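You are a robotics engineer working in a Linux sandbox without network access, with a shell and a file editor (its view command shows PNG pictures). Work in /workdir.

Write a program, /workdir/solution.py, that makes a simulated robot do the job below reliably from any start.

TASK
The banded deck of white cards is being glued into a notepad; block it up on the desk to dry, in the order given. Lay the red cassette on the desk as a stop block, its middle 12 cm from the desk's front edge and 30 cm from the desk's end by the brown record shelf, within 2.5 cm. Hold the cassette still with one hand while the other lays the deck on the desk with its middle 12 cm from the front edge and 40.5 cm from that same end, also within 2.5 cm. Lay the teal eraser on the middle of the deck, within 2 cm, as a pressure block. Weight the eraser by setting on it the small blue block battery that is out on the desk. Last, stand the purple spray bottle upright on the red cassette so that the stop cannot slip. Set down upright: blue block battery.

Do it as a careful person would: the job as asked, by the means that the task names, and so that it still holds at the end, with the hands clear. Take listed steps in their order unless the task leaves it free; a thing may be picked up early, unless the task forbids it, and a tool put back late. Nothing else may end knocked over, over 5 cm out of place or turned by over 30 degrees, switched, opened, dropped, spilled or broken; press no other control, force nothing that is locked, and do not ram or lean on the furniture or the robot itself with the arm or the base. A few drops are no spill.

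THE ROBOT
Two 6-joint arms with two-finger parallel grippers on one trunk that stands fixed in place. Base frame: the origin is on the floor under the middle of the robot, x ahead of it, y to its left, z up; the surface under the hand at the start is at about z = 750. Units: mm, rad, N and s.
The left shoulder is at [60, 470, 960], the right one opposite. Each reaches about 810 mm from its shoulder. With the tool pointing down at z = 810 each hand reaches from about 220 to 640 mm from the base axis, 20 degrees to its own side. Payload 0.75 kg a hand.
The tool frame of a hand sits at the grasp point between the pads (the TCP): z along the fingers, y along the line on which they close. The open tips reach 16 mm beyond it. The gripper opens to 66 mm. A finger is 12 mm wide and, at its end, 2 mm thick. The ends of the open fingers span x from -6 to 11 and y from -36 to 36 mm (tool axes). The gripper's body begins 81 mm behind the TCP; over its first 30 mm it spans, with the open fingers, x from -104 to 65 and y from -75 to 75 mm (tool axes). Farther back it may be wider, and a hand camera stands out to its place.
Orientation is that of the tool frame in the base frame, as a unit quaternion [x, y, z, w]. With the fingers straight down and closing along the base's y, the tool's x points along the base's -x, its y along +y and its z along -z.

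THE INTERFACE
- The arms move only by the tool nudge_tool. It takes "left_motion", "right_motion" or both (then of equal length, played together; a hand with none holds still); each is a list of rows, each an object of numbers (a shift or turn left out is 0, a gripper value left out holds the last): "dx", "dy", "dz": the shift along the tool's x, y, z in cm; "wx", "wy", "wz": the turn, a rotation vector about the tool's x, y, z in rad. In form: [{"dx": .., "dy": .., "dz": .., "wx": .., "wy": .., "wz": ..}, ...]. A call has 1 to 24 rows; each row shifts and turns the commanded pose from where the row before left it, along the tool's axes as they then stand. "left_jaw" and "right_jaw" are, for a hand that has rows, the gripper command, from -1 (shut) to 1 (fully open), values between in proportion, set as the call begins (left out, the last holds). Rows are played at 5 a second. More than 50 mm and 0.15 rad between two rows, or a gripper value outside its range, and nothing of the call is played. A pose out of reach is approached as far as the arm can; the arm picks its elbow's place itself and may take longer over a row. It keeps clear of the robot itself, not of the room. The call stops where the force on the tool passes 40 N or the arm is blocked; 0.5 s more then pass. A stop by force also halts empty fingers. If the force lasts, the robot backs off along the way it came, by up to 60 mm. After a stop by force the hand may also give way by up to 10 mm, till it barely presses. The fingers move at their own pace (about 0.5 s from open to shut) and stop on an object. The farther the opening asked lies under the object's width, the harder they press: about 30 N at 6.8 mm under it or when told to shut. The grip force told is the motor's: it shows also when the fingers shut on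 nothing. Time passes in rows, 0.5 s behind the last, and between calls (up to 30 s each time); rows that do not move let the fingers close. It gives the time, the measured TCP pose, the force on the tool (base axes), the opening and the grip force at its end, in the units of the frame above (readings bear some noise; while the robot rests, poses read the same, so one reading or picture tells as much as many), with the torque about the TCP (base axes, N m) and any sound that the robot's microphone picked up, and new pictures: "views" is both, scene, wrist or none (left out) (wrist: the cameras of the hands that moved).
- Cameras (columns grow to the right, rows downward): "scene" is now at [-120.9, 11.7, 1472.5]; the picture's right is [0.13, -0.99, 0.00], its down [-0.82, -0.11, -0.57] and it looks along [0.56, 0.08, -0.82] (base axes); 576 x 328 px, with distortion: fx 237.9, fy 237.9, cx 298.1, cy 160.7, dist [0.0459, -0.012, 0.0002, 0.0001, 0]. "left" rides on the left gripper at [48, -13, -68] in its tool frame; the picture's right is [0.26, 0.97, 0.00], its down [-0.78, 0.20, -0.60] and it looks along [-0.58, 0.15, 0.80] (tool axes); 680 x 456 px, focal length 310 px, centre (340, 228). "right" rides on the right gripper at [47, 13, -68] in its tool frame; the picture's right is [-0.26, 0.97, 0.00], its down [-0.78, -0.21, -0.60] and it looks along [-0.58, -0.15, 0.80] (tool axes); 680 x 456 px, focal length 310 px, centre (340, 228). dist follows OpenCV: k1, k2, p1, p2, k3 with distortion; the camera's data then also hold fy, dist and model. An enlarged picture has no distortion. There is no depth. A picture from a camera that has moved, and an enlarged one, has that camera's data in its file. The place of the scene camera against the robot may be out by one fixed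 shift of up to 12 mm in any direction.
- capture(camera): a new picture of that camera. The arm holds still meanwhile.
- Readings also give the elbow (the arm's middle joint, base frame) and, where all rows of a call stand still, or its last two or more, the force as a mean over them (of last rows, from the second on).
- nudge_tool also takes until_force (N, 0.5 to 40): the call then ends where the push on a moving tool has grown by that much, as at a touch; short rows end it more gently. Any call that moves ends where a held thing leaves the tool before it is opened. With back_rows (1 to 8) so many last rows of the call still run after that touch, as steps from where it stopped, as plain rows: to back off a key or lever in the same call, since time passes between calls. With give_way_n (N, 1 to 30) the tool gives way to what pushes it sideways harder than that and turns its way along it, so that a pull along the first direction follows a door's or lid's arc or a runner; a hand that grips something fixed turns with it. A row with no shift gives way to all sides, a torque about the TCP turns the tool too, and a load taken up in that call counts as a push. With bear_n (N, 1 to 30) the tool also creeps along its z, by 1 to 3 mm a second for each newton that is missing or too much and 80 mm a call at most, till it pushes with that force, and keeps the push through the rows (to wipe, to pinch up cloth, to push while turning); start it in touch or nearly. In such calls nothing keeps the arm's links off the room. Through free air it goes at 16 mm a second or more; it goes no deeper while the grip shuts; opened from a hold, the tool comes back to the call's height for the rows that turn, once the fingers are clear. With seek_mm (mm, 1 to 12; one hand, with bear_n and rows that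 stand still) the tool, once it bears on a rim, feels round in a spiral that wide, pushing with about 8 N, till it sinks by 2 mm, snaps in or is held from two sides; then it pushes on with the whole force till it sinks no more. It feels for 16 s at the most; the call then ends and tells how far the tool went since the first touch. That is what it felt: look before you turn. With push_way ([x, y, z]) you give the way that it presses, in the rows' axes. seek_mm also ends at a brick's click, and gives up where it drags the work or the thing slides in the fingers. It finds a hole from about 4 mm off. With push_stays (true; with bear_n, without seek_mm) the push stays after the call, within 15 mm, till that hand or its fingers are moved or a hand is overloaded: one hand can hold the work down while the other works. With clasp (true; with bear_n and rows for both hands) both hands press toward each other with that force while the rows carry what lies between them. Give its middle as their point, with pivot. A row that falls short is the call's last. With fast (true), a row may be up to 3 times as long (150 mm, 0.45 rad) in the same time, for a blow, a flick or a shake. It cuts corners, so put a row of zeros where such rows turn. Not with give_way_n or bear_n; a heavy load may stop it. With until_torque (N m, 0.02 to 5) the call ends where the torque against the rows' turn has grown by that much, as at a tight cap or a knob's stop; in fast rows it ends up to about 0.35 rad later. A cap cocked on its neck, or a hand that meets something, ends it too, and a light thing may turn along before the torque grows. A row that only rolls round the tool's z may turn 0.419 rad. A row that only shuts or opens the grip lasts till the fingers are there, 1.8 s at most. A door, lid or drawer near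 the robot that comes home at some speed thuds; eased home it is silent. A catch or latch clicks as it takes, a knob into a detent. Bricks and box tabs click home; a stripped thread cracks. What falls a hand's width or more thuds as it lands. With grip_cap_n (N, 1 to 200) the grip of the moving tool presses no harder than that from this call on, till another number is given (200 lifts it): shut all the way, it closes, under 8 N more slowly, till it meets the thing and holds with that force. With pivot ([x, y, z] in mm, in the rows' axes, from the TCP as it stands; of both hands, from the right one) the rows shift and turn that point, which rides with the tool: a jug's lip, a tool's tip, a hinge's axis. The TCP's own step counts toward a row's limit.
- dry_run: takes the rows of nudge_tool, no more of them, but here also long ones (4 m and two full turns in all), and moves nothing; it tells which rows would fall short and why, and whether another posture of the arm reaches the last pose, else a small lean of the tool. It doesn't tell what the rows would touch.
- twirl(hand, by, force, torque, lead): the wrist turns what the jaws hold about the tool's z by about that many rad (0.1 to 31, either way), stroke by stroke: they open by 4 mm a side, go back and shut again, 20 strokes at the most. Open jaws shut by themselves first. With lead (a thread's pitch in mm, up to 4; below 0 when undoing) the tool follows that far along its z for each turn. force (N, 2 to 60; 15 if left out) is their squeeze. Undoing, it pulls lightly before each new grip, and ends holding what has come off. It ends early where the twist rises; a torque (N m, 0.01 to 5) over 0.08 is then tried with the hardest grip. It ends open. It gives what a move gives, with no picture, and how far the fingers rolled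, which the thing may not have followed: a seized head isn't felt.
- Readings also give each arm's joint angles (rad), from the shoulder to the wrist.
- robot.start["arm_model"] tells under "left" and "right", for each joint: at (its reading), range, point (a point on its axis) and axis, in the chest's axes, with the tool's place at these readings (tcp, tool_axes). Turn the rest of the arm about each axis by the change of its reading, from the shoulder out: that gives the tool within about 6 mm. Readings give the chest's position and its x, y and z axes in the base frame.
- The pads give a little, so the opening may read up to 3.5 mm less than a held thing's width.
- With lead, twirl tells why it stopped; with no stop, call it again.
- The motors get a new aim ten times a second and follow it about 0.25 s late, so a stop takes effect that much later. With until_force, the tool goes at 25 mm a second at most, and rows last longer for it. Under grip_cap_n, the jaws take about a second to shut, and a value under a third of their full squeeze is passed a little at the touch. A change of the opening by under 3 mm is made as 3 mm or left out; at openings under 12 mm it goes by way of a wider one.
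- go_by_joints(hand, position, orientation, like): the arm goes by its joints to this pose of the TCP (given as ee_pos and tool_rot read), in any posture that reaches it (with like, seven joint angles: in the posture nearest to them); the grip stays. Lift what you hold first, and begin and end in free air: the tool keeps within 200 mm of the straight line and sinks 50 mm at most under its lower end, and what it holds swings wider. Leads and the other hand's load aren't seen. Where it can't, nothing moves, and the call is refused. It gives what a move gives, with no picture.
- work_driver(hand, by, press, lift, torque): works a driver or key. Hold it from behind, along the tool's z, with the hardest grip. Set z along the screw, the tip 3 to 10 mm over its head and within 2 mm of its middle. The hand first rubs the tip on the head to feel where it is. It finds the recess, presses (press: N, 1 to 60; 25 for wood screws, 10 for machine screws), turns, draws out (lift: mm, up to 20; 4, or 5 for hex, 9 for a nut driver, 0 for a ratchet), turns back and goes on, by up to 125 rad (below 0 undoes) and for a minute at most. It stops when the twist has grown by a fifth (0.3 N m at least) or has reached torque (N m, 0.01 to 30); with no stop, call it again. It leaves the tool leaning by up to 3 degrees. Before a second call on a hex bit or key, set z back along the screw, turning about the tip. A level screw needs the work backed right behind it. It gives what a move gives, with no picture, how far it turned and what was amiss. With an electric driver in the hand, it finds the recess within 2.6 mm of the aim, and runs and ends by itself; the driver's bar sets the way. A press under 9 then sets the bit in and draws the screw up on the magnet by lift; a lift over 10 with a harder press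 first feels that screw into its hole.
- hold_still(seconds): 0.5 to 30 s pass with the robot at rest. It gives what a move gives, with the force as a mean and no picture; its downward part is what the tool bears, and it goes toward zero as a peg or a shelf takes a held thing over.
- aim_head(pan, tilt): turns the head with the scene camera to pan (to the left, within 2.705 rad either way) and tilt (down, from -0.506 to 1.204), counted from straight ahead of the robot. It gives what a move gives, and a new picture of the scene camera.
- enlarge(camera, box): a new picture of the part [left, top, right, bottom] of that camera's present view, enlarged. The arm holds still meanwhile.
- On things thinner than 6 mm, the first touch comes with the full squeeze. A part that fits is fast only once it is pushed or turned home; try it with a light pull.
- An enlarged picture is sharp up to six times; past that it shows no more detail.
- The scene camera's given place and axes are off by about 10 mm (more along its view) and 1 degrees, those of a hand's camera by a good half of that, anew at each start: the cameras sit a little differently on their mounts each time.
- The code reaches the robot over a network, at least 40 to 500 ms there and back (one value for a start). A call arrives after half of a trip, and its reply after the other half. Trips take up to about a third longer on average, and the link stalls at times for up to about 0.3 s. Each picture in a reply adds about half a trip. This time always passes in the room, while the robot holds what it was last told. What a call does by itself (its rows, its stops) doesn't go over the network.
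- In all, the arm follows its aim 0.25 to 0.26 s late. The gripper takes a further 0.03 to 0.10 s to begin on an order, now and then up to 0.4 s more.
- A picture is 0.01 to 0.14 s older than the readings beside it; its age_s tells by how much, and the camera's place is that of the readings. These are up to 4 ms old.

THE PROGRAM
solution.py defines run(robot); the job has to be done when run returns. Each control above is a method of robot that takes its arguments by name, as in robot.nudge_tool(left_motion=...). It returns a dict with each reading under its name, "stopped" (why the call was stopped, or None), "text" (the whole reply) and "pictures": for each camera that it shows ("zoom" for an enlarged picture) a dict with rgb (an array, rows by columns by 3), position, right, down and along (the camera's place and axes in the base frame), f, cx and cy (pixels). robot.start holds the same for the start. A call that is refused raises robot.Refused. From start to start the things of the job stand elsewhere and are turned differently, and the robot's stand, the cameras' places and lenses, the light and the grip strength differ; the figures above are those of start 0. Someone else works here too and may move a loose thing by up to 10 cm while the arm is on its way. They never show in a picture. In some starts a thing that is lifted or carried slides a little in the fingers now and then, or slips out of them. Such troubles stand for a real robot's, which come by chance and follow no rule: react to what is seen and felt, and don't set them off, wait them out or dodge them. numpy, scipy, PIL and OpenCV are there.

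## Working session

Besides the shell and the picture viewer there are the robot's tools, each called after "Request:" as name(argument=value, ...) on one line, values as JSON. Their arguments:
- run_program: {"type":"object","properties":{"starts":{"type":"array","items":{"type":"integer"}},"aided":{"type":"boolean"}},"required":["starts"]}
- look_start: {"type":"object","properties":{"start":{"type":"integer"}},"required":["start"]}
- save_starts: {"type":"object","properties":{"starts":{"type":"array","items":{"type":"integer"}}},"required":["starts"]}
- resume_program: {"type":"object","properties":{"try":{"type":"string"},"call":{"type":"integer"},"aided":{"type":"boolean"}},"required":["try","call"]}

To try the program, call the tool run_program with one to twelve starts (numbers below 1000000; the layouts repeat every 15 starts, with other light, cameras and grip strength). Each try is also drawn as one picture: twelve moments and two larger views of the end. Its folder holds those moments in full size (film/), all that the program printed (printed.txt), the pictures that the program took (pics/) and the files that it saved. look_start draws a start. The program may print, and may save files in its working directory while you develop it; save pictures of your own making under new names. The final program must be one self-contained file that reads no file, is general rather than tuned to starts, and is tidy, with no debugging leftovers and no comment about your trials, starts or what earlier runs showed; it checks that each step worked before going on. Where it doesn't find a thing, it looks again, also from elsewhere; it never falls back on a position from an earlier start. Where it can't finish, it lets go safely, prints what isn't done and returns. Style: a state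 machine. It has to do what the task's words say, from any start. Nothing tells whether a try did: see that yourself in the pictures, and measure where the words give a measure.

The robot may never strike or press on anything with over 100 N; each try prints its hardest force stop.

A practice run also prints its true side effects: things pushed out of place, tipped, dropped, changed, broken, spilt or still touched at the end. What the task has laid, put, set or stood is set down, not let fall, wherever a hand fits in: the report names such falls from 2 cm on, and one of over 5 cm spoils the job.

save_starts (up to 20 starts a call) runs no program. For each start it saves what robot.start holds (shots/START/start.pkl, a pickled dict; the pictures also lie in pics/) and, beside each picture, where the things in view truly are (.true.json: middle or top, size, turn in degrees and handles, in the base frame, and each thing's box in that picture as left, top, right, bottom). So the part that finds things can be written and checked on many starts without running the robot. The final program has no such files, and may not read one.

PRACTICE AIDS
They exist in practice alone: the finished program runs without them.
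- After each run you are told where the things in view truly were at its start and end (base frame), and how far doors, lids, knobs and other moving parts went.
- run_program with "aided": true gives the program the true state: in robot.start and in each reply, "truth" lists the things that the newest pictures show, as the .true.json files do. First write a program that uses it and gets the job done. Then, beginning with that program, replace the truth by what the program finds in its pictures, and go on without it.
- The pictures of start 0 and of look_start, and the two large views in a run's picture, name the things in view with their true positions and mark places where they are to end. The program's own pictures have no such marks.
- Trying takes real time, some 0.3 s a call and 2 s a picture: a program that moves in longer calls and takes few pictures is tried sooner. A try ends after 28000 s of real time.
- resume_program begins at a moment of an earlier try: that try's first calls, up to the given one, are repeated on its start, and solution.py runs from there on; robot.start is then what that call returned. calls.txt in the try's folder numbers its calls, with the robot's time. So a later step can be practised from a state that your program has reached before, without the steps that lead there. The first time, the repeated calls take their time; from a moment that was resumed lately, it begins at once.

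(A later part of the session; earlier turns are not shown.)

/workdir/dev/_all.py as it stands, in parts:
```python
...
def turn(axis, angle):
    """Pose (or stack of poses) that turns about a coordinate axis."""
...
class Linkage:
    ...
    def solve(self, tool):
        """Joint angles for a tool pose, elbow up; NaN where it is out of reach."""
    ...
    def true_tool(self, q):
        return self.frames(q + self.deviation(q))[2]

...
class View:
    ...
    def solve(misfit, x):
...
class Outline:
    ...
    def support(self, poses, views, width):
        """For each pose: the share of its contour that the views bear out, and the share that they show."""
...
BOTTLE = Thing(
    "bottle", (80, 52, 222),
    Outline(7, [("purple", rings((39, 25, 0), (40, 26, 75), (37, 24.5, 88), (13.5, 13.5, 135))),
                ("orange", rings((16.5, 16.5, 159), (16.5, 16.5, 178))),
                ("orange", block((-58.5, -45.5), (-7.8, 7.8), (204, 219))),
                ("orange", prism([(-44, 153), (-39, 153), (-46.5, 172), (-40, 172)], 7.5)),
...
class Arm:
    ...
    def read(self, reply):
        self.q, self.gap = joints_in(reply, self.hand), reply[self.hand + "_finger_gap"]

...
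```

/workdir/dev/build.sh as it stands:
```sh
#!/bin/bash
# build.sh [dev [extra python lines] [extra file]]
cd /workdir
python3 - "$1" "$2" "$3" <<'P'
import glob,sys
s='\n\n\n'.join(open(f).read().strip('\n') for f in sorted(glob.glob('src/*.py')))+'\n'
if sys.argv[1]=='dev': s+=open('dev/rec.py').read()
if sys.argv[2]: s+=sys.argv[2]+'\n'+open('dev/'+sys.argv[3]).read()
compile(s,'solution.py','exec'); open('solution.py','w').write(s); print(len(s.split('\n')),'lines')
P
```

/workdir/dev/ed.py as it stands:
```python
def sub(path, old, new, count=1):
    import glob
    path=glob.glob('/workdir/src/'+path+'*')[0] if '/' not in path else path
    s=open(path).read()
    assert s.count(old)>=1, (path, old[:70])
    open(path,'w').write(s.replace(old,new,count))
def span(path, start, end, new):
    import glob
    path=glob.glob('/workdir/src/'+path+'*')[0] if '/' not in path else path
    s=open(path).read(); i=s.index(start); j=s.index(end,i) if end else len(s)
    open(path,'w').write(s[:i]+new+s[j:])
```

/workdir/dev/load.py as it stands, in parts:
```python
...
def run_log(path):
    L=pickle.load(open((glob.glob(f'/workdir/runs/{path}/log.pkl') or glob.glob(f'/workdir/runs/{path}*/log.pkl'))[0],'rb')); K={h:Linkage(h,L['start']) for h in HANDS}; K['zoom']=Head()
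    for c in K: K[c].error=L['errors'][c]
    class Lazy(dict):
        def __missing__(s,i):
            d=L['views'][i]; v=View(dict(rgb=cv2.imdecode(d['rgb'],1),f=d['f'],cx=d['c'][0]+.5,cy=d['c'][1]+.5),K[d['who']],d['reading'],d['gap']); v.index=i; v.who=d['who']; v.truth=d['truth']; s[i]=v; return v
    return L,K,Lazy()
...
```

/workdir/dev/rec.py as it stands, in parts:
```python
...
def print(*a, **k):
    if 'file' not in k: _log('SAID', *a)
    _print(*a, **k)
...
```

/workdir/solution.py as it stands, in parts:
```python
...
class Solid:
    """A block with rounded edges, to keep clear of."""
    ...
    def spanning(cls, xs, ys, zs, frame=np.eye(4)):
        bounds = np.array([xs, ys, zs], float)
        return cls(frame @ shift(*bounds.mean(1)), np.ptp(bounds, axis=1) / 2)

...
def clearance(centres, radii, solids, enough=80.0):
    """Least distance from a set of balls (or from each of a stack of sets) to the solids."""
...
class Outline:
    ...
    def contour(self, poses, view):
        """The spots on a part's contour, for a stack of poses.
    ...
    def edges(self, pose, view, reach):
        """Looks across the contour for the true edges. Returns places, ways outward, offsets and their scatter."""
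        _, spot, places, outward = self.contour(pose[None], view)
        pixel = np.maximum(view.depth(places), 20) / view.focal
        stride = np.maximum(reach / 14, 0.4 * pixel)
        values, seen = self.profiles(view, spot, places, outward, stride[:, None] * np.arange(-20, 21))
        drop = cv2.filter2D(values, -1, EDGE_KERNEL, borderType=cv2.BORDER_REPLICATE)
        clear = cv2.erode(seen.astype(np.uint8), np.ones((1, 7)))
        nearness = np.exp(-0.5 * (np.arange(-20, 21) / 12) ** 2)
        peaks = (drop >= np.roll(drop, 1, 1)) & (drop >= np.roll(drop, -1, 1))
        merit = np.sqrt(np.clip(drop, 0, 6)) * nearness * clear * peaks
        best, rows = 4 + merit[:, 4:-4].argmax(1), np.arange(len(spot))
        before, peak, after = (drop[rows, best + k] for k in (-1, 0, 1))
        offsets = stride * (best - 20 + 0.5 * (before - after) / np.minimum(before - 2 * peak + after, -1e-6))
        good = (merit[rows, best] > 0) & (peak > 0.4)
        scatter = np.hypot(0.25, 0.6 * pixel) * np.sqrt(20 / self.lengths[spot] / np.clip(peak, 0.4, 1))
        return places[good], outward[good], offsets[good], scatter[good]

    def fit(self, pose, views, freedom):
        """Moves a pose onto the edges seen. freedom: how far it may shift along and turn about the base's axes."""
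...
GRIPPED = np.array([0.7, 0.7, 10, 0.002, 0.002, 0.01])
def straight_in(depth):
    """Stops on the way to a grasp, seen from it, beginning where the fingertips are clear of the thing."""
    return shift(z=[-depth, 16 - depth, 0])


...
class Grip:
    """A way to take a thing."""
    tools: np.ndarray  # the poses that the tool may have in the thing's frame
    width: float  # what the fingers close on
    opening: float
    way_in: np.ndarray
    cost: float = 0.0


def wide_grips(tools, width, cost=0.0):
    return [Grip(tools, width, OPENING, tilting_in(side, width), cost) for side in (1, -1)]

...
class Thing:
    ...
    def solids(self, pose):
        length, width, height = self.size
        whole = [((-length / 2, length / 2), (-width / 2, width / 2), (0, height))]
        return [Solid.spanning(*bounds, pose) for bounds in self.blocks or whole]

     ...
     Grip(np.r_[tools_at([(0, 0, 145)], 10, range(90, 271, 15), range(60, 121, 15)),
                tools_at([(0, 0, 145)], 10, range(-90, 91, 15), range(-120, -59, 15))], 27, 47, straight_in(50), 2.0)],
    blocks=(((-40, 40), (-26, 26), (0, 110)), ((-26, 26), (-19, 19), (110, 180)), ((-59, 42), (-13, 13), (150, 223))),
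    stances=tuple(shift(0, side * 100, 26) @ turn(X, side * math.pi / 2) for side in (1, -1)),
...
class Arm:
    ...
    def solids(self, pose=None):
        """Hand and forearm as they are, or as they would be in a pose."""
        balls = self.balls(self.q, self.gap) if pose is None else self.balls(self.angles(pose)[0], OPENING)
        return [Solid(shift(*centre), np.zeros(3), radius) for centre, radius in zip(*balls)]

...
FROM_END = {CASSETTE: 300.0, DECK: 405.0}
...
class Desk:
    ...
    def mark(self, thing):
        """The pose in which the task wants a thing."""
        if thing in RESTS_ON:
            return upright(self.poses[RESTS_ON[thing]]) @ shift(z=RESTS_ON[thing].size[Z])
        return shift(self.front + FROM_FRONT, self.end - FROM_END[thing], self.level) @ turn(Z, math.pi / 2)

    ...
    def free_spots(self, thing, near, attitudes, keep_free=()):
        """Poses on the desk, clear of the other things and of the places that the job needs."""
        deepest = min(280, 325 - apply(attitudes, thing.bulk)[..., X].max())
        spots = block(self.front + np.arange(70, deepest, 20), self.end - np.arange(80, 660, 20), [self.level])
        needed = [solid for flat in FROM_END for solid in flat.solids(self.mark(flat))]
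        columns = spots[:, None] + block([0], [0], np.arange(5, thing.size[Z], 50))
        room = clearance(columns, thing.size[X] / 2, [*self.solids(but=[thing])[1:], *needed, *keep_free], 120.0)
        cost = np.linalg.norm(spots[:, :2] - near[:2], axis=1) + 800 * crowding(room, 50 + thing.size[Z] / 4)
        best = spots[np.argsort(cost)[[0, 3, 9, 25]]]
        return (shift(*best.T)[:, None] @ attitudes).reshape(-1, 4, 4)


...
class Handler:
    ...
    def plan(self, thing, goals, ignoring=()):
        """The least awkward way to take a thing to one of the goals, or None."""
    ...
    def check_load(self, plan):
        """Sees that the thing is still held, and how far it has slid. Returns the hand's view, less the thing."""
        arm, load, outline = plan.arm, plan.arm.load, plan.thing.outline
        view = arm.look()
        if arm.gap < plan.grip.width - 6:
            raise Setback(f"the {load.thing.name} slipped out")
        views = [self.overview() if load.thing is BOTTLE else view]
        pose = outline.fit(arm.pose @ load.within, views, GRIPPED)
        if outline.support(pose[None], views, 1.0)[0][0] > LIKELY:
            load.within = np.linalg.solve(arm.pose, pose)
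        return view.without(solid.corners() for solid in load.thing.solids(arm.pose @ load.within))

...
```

```bash
cd /workdir && cat dev/show.py && cat dev/sum.py && cat dev/log.sh && cat dev/tplan.py
```

```text
# show.py RUN i j:thing ...   pictures with the last fit that used them
exec(open('/workdir/dev/load.py').read())
L,K,V=run_log(sys.argv[1]); ims=[]
for a in sys.argv[2:]:
    i,_,n=a.partition(':'); i=int(i)
    f=[f for f in L['fits'] if i in f[2] and (not n or f[1].startswith(n))]
    ims.append(full(V[i],BY[f[-1][1]],f[-1][3]) if f else full(V[i]))
cv2.imwrite('view/w.png',grid(ims,min(3,len(ims)))[...,::-1])
# sum.py RUNPREFIX : short report on the runs
import sys,glob,re,numpy as np
for d in sorted(glob.glob(f'/workdir/runs/{sys.argv[1]}*'),key=lambda d:(d.split('_')[0],int(d.split('start')[-1]))):
    try: L=open(d+'/dbg.txt').read().split('\n')
    except Exception: continue
    err=np.array([[float(v) for v in re.search(r'err \[(.*?)\]',l).group(1).split()] for l in L if ' glide ' in l] or [[0,0,0]])
    print('==',d.split('/')[-1],L[-2].split()[:2],'glide rms',np.sqrt((err**2).mean(0)).round(1),'max',np.abs(err).max(0))
    for l in L:
        if re.search('TRULY|SOUND|SAID|SEEK|ASIDE|BRING|NOPLAN|Error|Traceback'+(('|'+sys.argv[2]) if len(sys.argv)>2 else ''),l): print('  ',l[:200])
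#!/bin/bash
# log.sh RUN from to [extra-exclude]
awk -v a=$2 -v b=$3 '$1>=a && $1<=b' /workdir/runs/$1/dbg.txt | grep -v "  gap\|  find\|view ${4:+\\|$4}" | sed 's/ dq \[[^]]*\]//; s/ q \[[^]]*\]//; s/\(err \[[^]]*\]\) \[[^]]*\]/\1/' | uniq | cut -c1-150
# offline check of the planners on all layouts: tplan.py JIG seed
exec(open('/workdir/dev/load.py').read())
import json
class R:
    class Refused(Exception): pass
rng=np.random.default_rng(int(sys.argv[2]) if len(sys.argv)>2 else 0); jig=int(sys.argv[1])
def follow(a,path,pace,rest=1): a.q=path[-1]
Arm.follow=follow
def set_gap(a,g): a.gap=min(g,66)
Arm.set_gap=set_gap
Arm.look=lambda a,*x,**k:None; Arm.press_down=lambda a,*x,**k:None; Arm.nudge=lambda a,*x,**k:None
Handler.watch=lambda s:None; Handler.overview=lambda s:None; Handler.check_load=lambda s,p:None
def refit(d,t,*a,**k): d.doubtful.discard(t); return 1.0
Desk.refit=refit; Handler.seek=lambda s,t:s.desk.doubtful.discard(t)
_pick=Handler.pick_up
def pick(s,p):
    a=p.arm; T=s.desk.poses[p.thing]@p.tool
    s.out.append(('(%d %d)'%tuple(s.desk.poses[p.thing][:2,3]) if s.errand.spots is not None else '')+'%s%s:%s%d q%.1f %d°'%('' if s.errand.spots is None else 'aside ',p.thing.name[:4],a.hand[0],p.thing.grips.index(p.grip),a.angles(T)[0][2],round(np.degrees(np.arccos(min(1,-T[2,2]))))))
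    a.set_gap=lambda g:set_gap(a,g or p.grip.width); _pick(s,p); del a.set_gap
Handler.pick_up=pick
_h=Handler.press_on
def h(s,a,t,k=()):
    o=_h(s,a,t,k); s.out.append('%s %d°'%('hold' if k else 'DRAG '+t.name,round(np.degrees(np.arccos(min(1,-a.pose[2,2])))))); return o
Handler.press_on=h
for s in (map(int,sys.argv[3].split(',')) if len(sys.argv)>3 else range(15)):
    rng=np.random.default_rng([int(sys.argv[2]),s]); r=R(); r.start=pickle.load(open(f'/workdir/shots/{s}/start.pkl','rb'))
    th=[t for g in glob.glob(f'/workdir/shots/{s}/**/*.true.json',recursive=True) for t in json.load(open(g))['things']]
    J=Job(r); D=J.desk; J.out=[]
    d=[t for t in th if t['name']=='desk front']; m=[t for t in th if t['name']=='card reader']
    D.front,D.end=(d[0]['top'][0]-145,d[0]['top'][1]+1050) if d else (m[0]['centre'][0]-385,m[0]['centre'][1]+450)
    for t in THINGS:
        c=sorted([x for x in th if x['name']==NAMES[t.name]],key=lambda x:x['centre'][0])[0]; D.poses[t]=tpose(c)@shift(9.5 if t is BOTTLE else 0)
    moved=''
    if jig==7:
        t=THINGS[rng.integers(2)]
        while True:
            a=rng.uniform(0,6.28); P=shift(*(rng.uniform(50,100)*np.array([np.cos(a),np.sin(a)])))@D.poses[t]@turn(Z,rng.uniform(-.1,.1))
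            pts=apply(P,t.bulk)
            if clearance(pts,0.,D.solids([t])[1:])>15 and D.front<pts[:,0].min()<D.front+30: break
        D.poses[t]=P; moved='%s(%d %d y%d)'%(t.name,*P[:2,3],np.degrees(yaw_of(P)))
    elif jig>=5:
        t=BATTERY if jig==5 else BOTTLE; n=THINGS.index(t)
        for u in THINGS[:n]: D.poses[u]=D.goals(u)[rng.integers(2)]
        D.laid=THINGS[:n]; A,B=D.poses[t][:3,3],D.mark(t)[:3,3]
        while True:
            c=A+(B-A)*rng.uniform(0,1)**1.5; a=rng.uniform(0,6.28)
            P=shift(c[0],c[1],750)@turn(Z,a)@shift(0,-(30 if jig==5 else 125)+rng.normal(0,10))@turn(Z,rng.normal(0,.4))@t.stances[0]
            if jig==6 and rng.random()<.5: P=P@turn(Z,math.pi)
            pts=apply(P,t.bulk)
            if clearance(pts,0.,D.solids([t])[1:])>1 and pts[:,0].min()>D.front+5 and pts[:,1].max()<D.end+40: break
        D.poses[t]=P; moved='%s(%d %d top%d)'%(t.name,*D.middle(t)[:2],np.degrees(np.arctan2(P[1,2],P[0,2])))
    elif jig:
        t=THINGS[rng.integers(5)] if jig==1 else BOTTLE if jig in(2,3) else BATTERY
        while True:
            a=rng.uniform(0,6.28); P=shift(*(rng.uniform(50,100)*np.array([np.cos(a),np.sin(a)])))@D.poses[t]@turn(Z,rng.uniform(-.5,.5))
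            if jig>2: P=P@turn(Z,rng.uniform(0,6.28))@t.stances[rng.integers(2)]
            pts=apply(P,t.bulk)
            if clearance(pts,0.,D.solids([t])[1:])>15 and pts[:,0].min()>D.front+5 and pts[:,1].max()<D.end-5 and pts[:,0].max()<D.front+365: break
        D.poses[t]=P; moved='%s(%d %d y%d)'%(t.name,*P[:2,3],np.degrees(yaw_of(P)))
    for a in J.arms: a.q=a.linkage.motor_angles(PARKING[a.hand])
    D.doubtful=set(); J.surveyed=True; J.survey=lambda:State.CHOOSE
    said=[]; print0=print
    def print(*a): J.out.append('"'+' '.join(map(str,a))+'"')
    t0=time.time(); J.run(); print=print0
    print(s,moved,' | '.join(J.out)[:330],'%.0fs'%(time.time()-t0),flush=True)
```

```bash
cd /workdir && grep -n "load bottle\|PLAN\|SAID\|SET_DOWN" runs/018_start63/dbg.txt | tail -32 | cut -c1-190; cat > /tmp/sw.py <<'E'
exec(open('/workdir/dev/load.py').read())
L,K,V=run_log('018_start63')
ims=[]
for f in L['fits']:
    if f[0]=='load' and f[1]=='bottle':
        h,z=V[f[2][0]],V[f[2][1]]
        tool=h.mounting.true_tool(h.reading); within=np.linalg.solve(tool,f[3])
        a=np.linspace(-.6,.6,61)
        poses=tool@turn(Y,a)@within
        out=[]
        for vs in ([z],[h],[z,h]):
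            s,sh=BOTTLE.outline.support(poses,vs,3.0); i=s.argmax()
            out.append('%.0f° %.2f(%.2f) sh%.2f t%.0f'%(np.degrees(a[i]),s[i],s[30],sh[i],np.degrees(np.arccos(abs(poses[i][2,2])))))
        print(f[2],out,'true tilt',z.truth['bottle']['tilt'],'assumed %.0f'%np.degrees(np.arccos(abs(f[3][2,2]))))
E
python3 /tmp/sw.py
```

```text
119: 233.4 #89 PLAN deck right (306.9 -208.4 771.8 y-90.0 t10.0) -> (366.0 -62.9 771.7 y-90.0 t10.0) grip 1 
137: 246.9 #97 PLAN deck right (357.1 -251.4 771.7 y-93.3 t10.0) -> (366.0 -62.9 771.7 y-90.0 t10.0) grip 1 
165: 276.4 #114 SET_DOWN
183: 300.6 #128 PLAN eraser right (477.9 -167.3 771.7 y88.0 t0.0) -> (367.4 -73.1 782.2 y90.0 t0.0) grip 0 
213: 339.5 #148 SET_DOWN
227: 355.2 #158 PLAN battery right (482.4 48.1 786.9 y76.6 t40.0) -> (371.0 -75.6 808.5 y89.4 t40.0) grip 0 
261: 387.8 #179 SET_DOWN
275: 403.9 #189 PLAN bottle left (440.3 218.0 961.0 y126.9 t10.0) -> (374.7 34.8 970.5 y90.5 t10.0) grip 0 
294: 429.5 #204 load bottle [  0.8   0.1 -13.4   0.   -0.    0. ] (432.8 222.2 761.8 y-49.3 t1.3) true(433.2 224.8 756 y-49 t1) gap 23.6
296: 431.9 #205 SAID CARRY: stopped in row 6 (left hand): the held thing left the tool; the commanded pose is now the measured one
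318: 458.3 #218 PLAN bottle left (430.9 222.5 962.7 y131.0 t9.9) -> (374.7 34.8 970.5 y90.5 t10.0) grip 0 
336: 486.4 #231 load bottle [-1.1  0.1 -0.4 -0.  -0.  -0.1] (420.4 227.0 769.7 y-50.5 t1.6) true(425.1 226.7 766 y-50 t1) gap 23.8
340: 489.3 #234 load bottle [-1.7  0.3  0.2 -0.  -0.1 -0.1] (419.3 227.7 782.1 y-50.5 t1.9) true(424.1 226.7 778 y-50 t2) gap 23.8
342: 493.7 #235 SAID HOOK drops bottle (420.5 231.1 787.7 y-53.1 t26.6)
343: 495.1 #236 SAID CARRY: out of reach for the left hand
383: 559.3 #261 PLAN bottle left (588.8 289.7 780.2 y6.7 t4.4) -> (475.3 273.5 894.7 y-83.2 t90.0) grip 1 
403: 602.9 #278 load bottle [-0.2 17.1  0.9 -0.   0.1  0. ] (445.9 271.5 787.8 y-83.1 t85.1) true(555.0 284.6 748 y-84 t85) gap 27.5
407: 606.3 #281 load bottle [-0.4 14.4  0.6  0.  -0.1 -0. ] (444.8 271.4 810.2 y-82.4 t84.7) true(554.2 285.6 748 y-83 t77) gap 27.5
411: 630.3 #288 load bottle [-0.3 14.4 -7.1  0.  -0.1 -0. ] (473.7 266.7 765.2 y-173.5 t0.3) true(471.6 274.0 762 y-174 t16) gap 27.4
415: 633.0 #291 load bottle [ -0.3  14.6 -10.4  -0.   -0.1  -0. ] (472.1 266.6 769.0 y-173.4 t0.5) true(470.6 274.0 769 y-174 t16) gap 27.4
416: 633.0 #291 SET_DOWN
455: 737.4 #328 SAID CHECK: the bottle is not to be seen
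485: 830.3 #356 SAID CHOOSE: the bottle is not to be seen
514: 920.5 #386 SAID CHOOSE: the bottle is not to be seen
544:1001.7 #413 SAID CHOOSE: the bottle is not to be seen
573:1092.5 #442 SAID CHOOSE: the bottle is not to be seen
602:1181.8 #472 SAID CHOOSE: the bottle is not to be seen
631:1280.5 #501 SAID CHOOSE: the bottle is not to be seen
660:1370.2 #529 SAID CHOOSE: the bottle is not to be seen
689:1469.5 #559 SAID CHOOSE: the bottle is not to be seen
694:1485.1 #562 SAID not done: bottle
700:1485.1 #562 SAID t 1485.1 calls 562 views 213 cpu 300
[69, 70] ['1° 0.62(0.55) sh1.00 t2', '1° 0.23(0.20) sh0.31 t2', '1° 0.58(0.52) sh1.48 t2'] true tilt 1 assumed 1
[80, 81] ['0° 0.76(0.76) sh1.00 t2', '-11° 0.25(0.09) sh0.53 t10', '0° 0.69(0.69) sh1.40 t2'] true tilt 1 assumed 2
[82, 83] ['0° 0.75(0.75) sh1.00 t2', '-14° 0.24(0.12) sh0.52 t12', '0° 0.68(0.68) sh1.40 t2'] true tilt 2 assumed 2
[96, 97] ['0° 0.43(0.43) sh1.00 t85', '0° 0.26(0.26) sh0.43 t85', '0° 0.40(0.40) sh1.43 t85'] true tilt 85 assumed 85
[98, 99] ['16° 0.57(0.40) sh1.00 t79', '6° 0.40(0.08) sh0.41 t90', '16° 0.54(0.31) sh1.39 t79'] true tilt 77 assumed 85
[100, 101] ['-1° 0.42(0.41) sh1.00 t1', '9° 0.45(0.26) sh0.50 t9', '9° 0.44(0.38) sh1.50 t9'] true tilt 16 assumed 0
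[102, 103] ['-2° 0.42(0.40) sh1.00 t3', '9° 0.37(0.24) sh0.54 t9', '9° 0.42(0.36) sh1.52 t9'] true tilt 16 assumed 0
```

```bash
cd /workdir && cat > /tmp/e.py <<'E'
exec(open('/workdir/dev/ed.py').read())
sub('30', '''        _, spot, places, outward = self.contour(pose[None], view)
        pixel =''', '''        _, spot, places, outward = self.contour(pose[None], view)
        if not len(spot):
            return places, outward, np.zeros(0), np.zeros(0)
        pixel =''')
sub('30', '''    cost: float = 0.0


def wide_grips''', '''    cost: float = 0.0
    swings: bool = False  # the thing's weight may turn it about the closing line


def wide_grips''')
sub('30', '''range(-120, -59, 15))], 27, 47, straight_in(50), 2.0)],''', '''range(-120, -59, 15))],
          27, 47, straight_in(50), cost=2.0, swings=True)],''')
sub('60', '''        pose = outline.fit(arm.pose @ load.within, views, GRIPPED)
''', '''        swings = np.linspace(-0.5, 0.5, 51) if plan.grip.swings else np.zeros(1)
        poses = arm.pose @ turn(Y, swings) @ load.within
        merit = outline.support(poses, [view, *views], 3.0)[0] - 0.3 * np.abs(swings)
        pose = outline.fit(poses[merit.argmax()], views, GRIPPED)
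''')
sub('50', '''        needed = [solid for flat in FROM_END for solid in flat.solids(self.mark(flat))]
''', '''        needed = [solid for flat in FROM_END for solid in flat.solids(self.mark(flat))]
        brink = Solid.spanning((0, 1500), (self.end, 1500), (0, 1500))
''')
sub('50', '''        room = clearance(columns, thing.size[X] / 2, [*self.solids(but=[thing])[1:], *needed, *keep_free], 120.0)
''', '''        avoid = [*self.solids(but=[thing])[1:], *needed, brink, *keep_free]
        room = clearance(columns, thing.size[X] / 2, avoid, 120.0)
''')
E
python3 /tmp/e.py && dev/build.sh && awk 'length>120' solution.py && python3 dev/tplan.py 0 0 && python3 dev/tplan.py 6 3
```

```text
1793 lines
0  cass:l0 q1.8 10° | hold 40° | deck:r0 q1.9 0° | eras:r0 q1.9 0° | batt:r0 q1.1 20° | bott:l0 q1.6 0° | "done" 2s
1  cass:l1 q1.9 0° | hold 20° | deck:r1 q1.6 20° | eras:r0 q1.0 20° | batt:l0 q0.8 40° | bott:l0 q1.1 20° | "done" 1s
2  (493 122)aside bott:l0 q1.5 30° | cass:l0 q1.9 20° | hold 20° | deck:r0 q2.0 10° | eras:r0 q1.5 0° | batt:r0 q1.2 20° | bott:l0 q1.2 30° | "done" 3s
3  cass:l1 q1.8 0° | hold 40° | deck:r1 q2.2 10° | eras:r0 q1.3 0° | batt:l1 q1.3 30° | bott:l0 q1.6 10° | "done" 2s
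4  cass:l1 q1.9 20° | hold 20° | deck:r0 q1.7 10° | eras:r0 q1.5 10° | batt:l1 q1.2 20° | bott:l0 q1.5 0° | "done" 2s
5  cass:l1 q1.4 30° | hold 40° | deck:r1 q1.8 10° | eras:r0 q1.1 10° | batt:l1 q0.8 20° | bott:l0 q1.4 0° | "done" 2s
6  cass:l0 q1.8 0° | hold 20° | deck:r0 q2.1 0° | eras:r0 q1.7 0° | batt:r0 q1.1 20° | bott:l0 q1.5 10° | "done" 1s
7  cass:l1 q1.4 10° | hold 20° | deck:r1 q1.7 20° | eras:r0 q1.0 20° | batt:l1 q1.5 30° | bott:l0 q0.9 40° | "done" 1s
8  cass:l1 q1.6 10° | hold 30° | deck:r0 q2.1 0° | eras:r0 q1.5 0° | batt:r1 q1.1 20° | bott:l0 q1.5 20° | "done" 2s
9  cass:l0 q1.9 10° | hold 20° | deck:r0 q2.1 0° | eras:r0 q1.9 0° | batt:r1 q1.0 10° | bott:l0 q1.6 20° | "done" 1s
10  cass:l0 q1.5 10° | hold 20° | deck:r0 q1.8 0° | eras:r0 q1.1 10° | batt:r0 q1.1 30° | bott:l0 q1.4 20° | "done" 2s
11  cass:l0 q1.6 10° | hold 20° | deck:r0 q2.0 0° | eras:r0 q1.4 0° | batt:r1 q0.9 30° | bott:l0 q1.5 20° | "done" 1s
12  cass:l1 q1.5 10° | hold 30° | deck:r0 q1.8 0° | eras:r0 q1.6 0° | batt:r0 q1.3 40° | bott:l0 q0.9 40° | "done" 1s
13  cass:l0 q1.8 10° | hold 20° | deck:r0 q1.9 0° | eras:r0 q1.4 0° | batt:l0 q1.2 10° | bott:l0 q1.6 0° | "done" 2s
14  cass:l0 q1.8 0° | hold 20° | deck:r0 q2.0 0° | eras:r0 q1.3 0° | batt:l0 q0.9 10° | bott:l0 q1.3 10° | "done" 1s
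0 bottle(393 208 top62) (343 109)aside bott:l1 q1.8 30° | bott:l0 q1.4 0° | "done" 1s
1 bottle(594 311 top58) (536 216)aside bott:l1 q0.9 0° | bott:l0 q1.1 10° | "done" 1s
2 bottle(491 215 top68) (451 112)aside bott:l1 q1.4 30° | bott:l0 q1.8 30° | "done" 1s
3 bottle(487 246 top14) (380 218)aside bott:l1 q1.1 15° | bott:l0 q1.5 10° | "done" 1s
4 bottle(487 122 top-66) (443 224)aside bott:l1 q0.8 0° | bott:l0 q1.3 0° | "done" 1s
5 bottle(365 299 top114) (411 198)aside bott:l1 q2.5 30° | bott:l0 q1.7 0° | "done" 1s
6 bottle(465 49 top-58) (407 143)aside bott:r1 q0.8 33° | bott:l0 q1.9 10° | "done" 2s
7 bottle(513 84 top-109) (550 189)aside bott:l1 q1.0 15° | bott:l0 q1.0 10° | "done" 1s
8 bottle(507 199 top61) (455 101)aside bott:l1 q1.2 30° | bott:l0 q1.2 20° | "done" 2s
9 bottle(449 40 top-93) (455 151)aside bott:r1 q1.2 30° | bott:l0 q2.0 20° | "done" 2s
10 bottle(552 261 top68) (512 157)aside bott:l1 q1.1 30° | bott:l0 q1.0 20° | "done" 1s
11 bottle(466 51 top-114) (513 152)aside bott:l1 q1.1 15° | bott:l0 q1.1 20° | "done" 2s
12 bottle(519 205 top29) (422 150)aside bott:l1 q1.1 0° | bott:l0 q1.6 10° | "done" 2s
13 bottle(475 245 top-1) (364 247)aside bott:l1 q1.0 15° | bott:l0 q1.6 0° | "done" 2s
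14 bottle(502 247 top64) (455 147)aside bott:l1 q1.3 30° | bott:l0 q1.3 0° | "done" 2s
```

```bash
cd /workdir && cp -r src dev/src_v019 && dev/build.sh dev
```

```text
1891 lines
```

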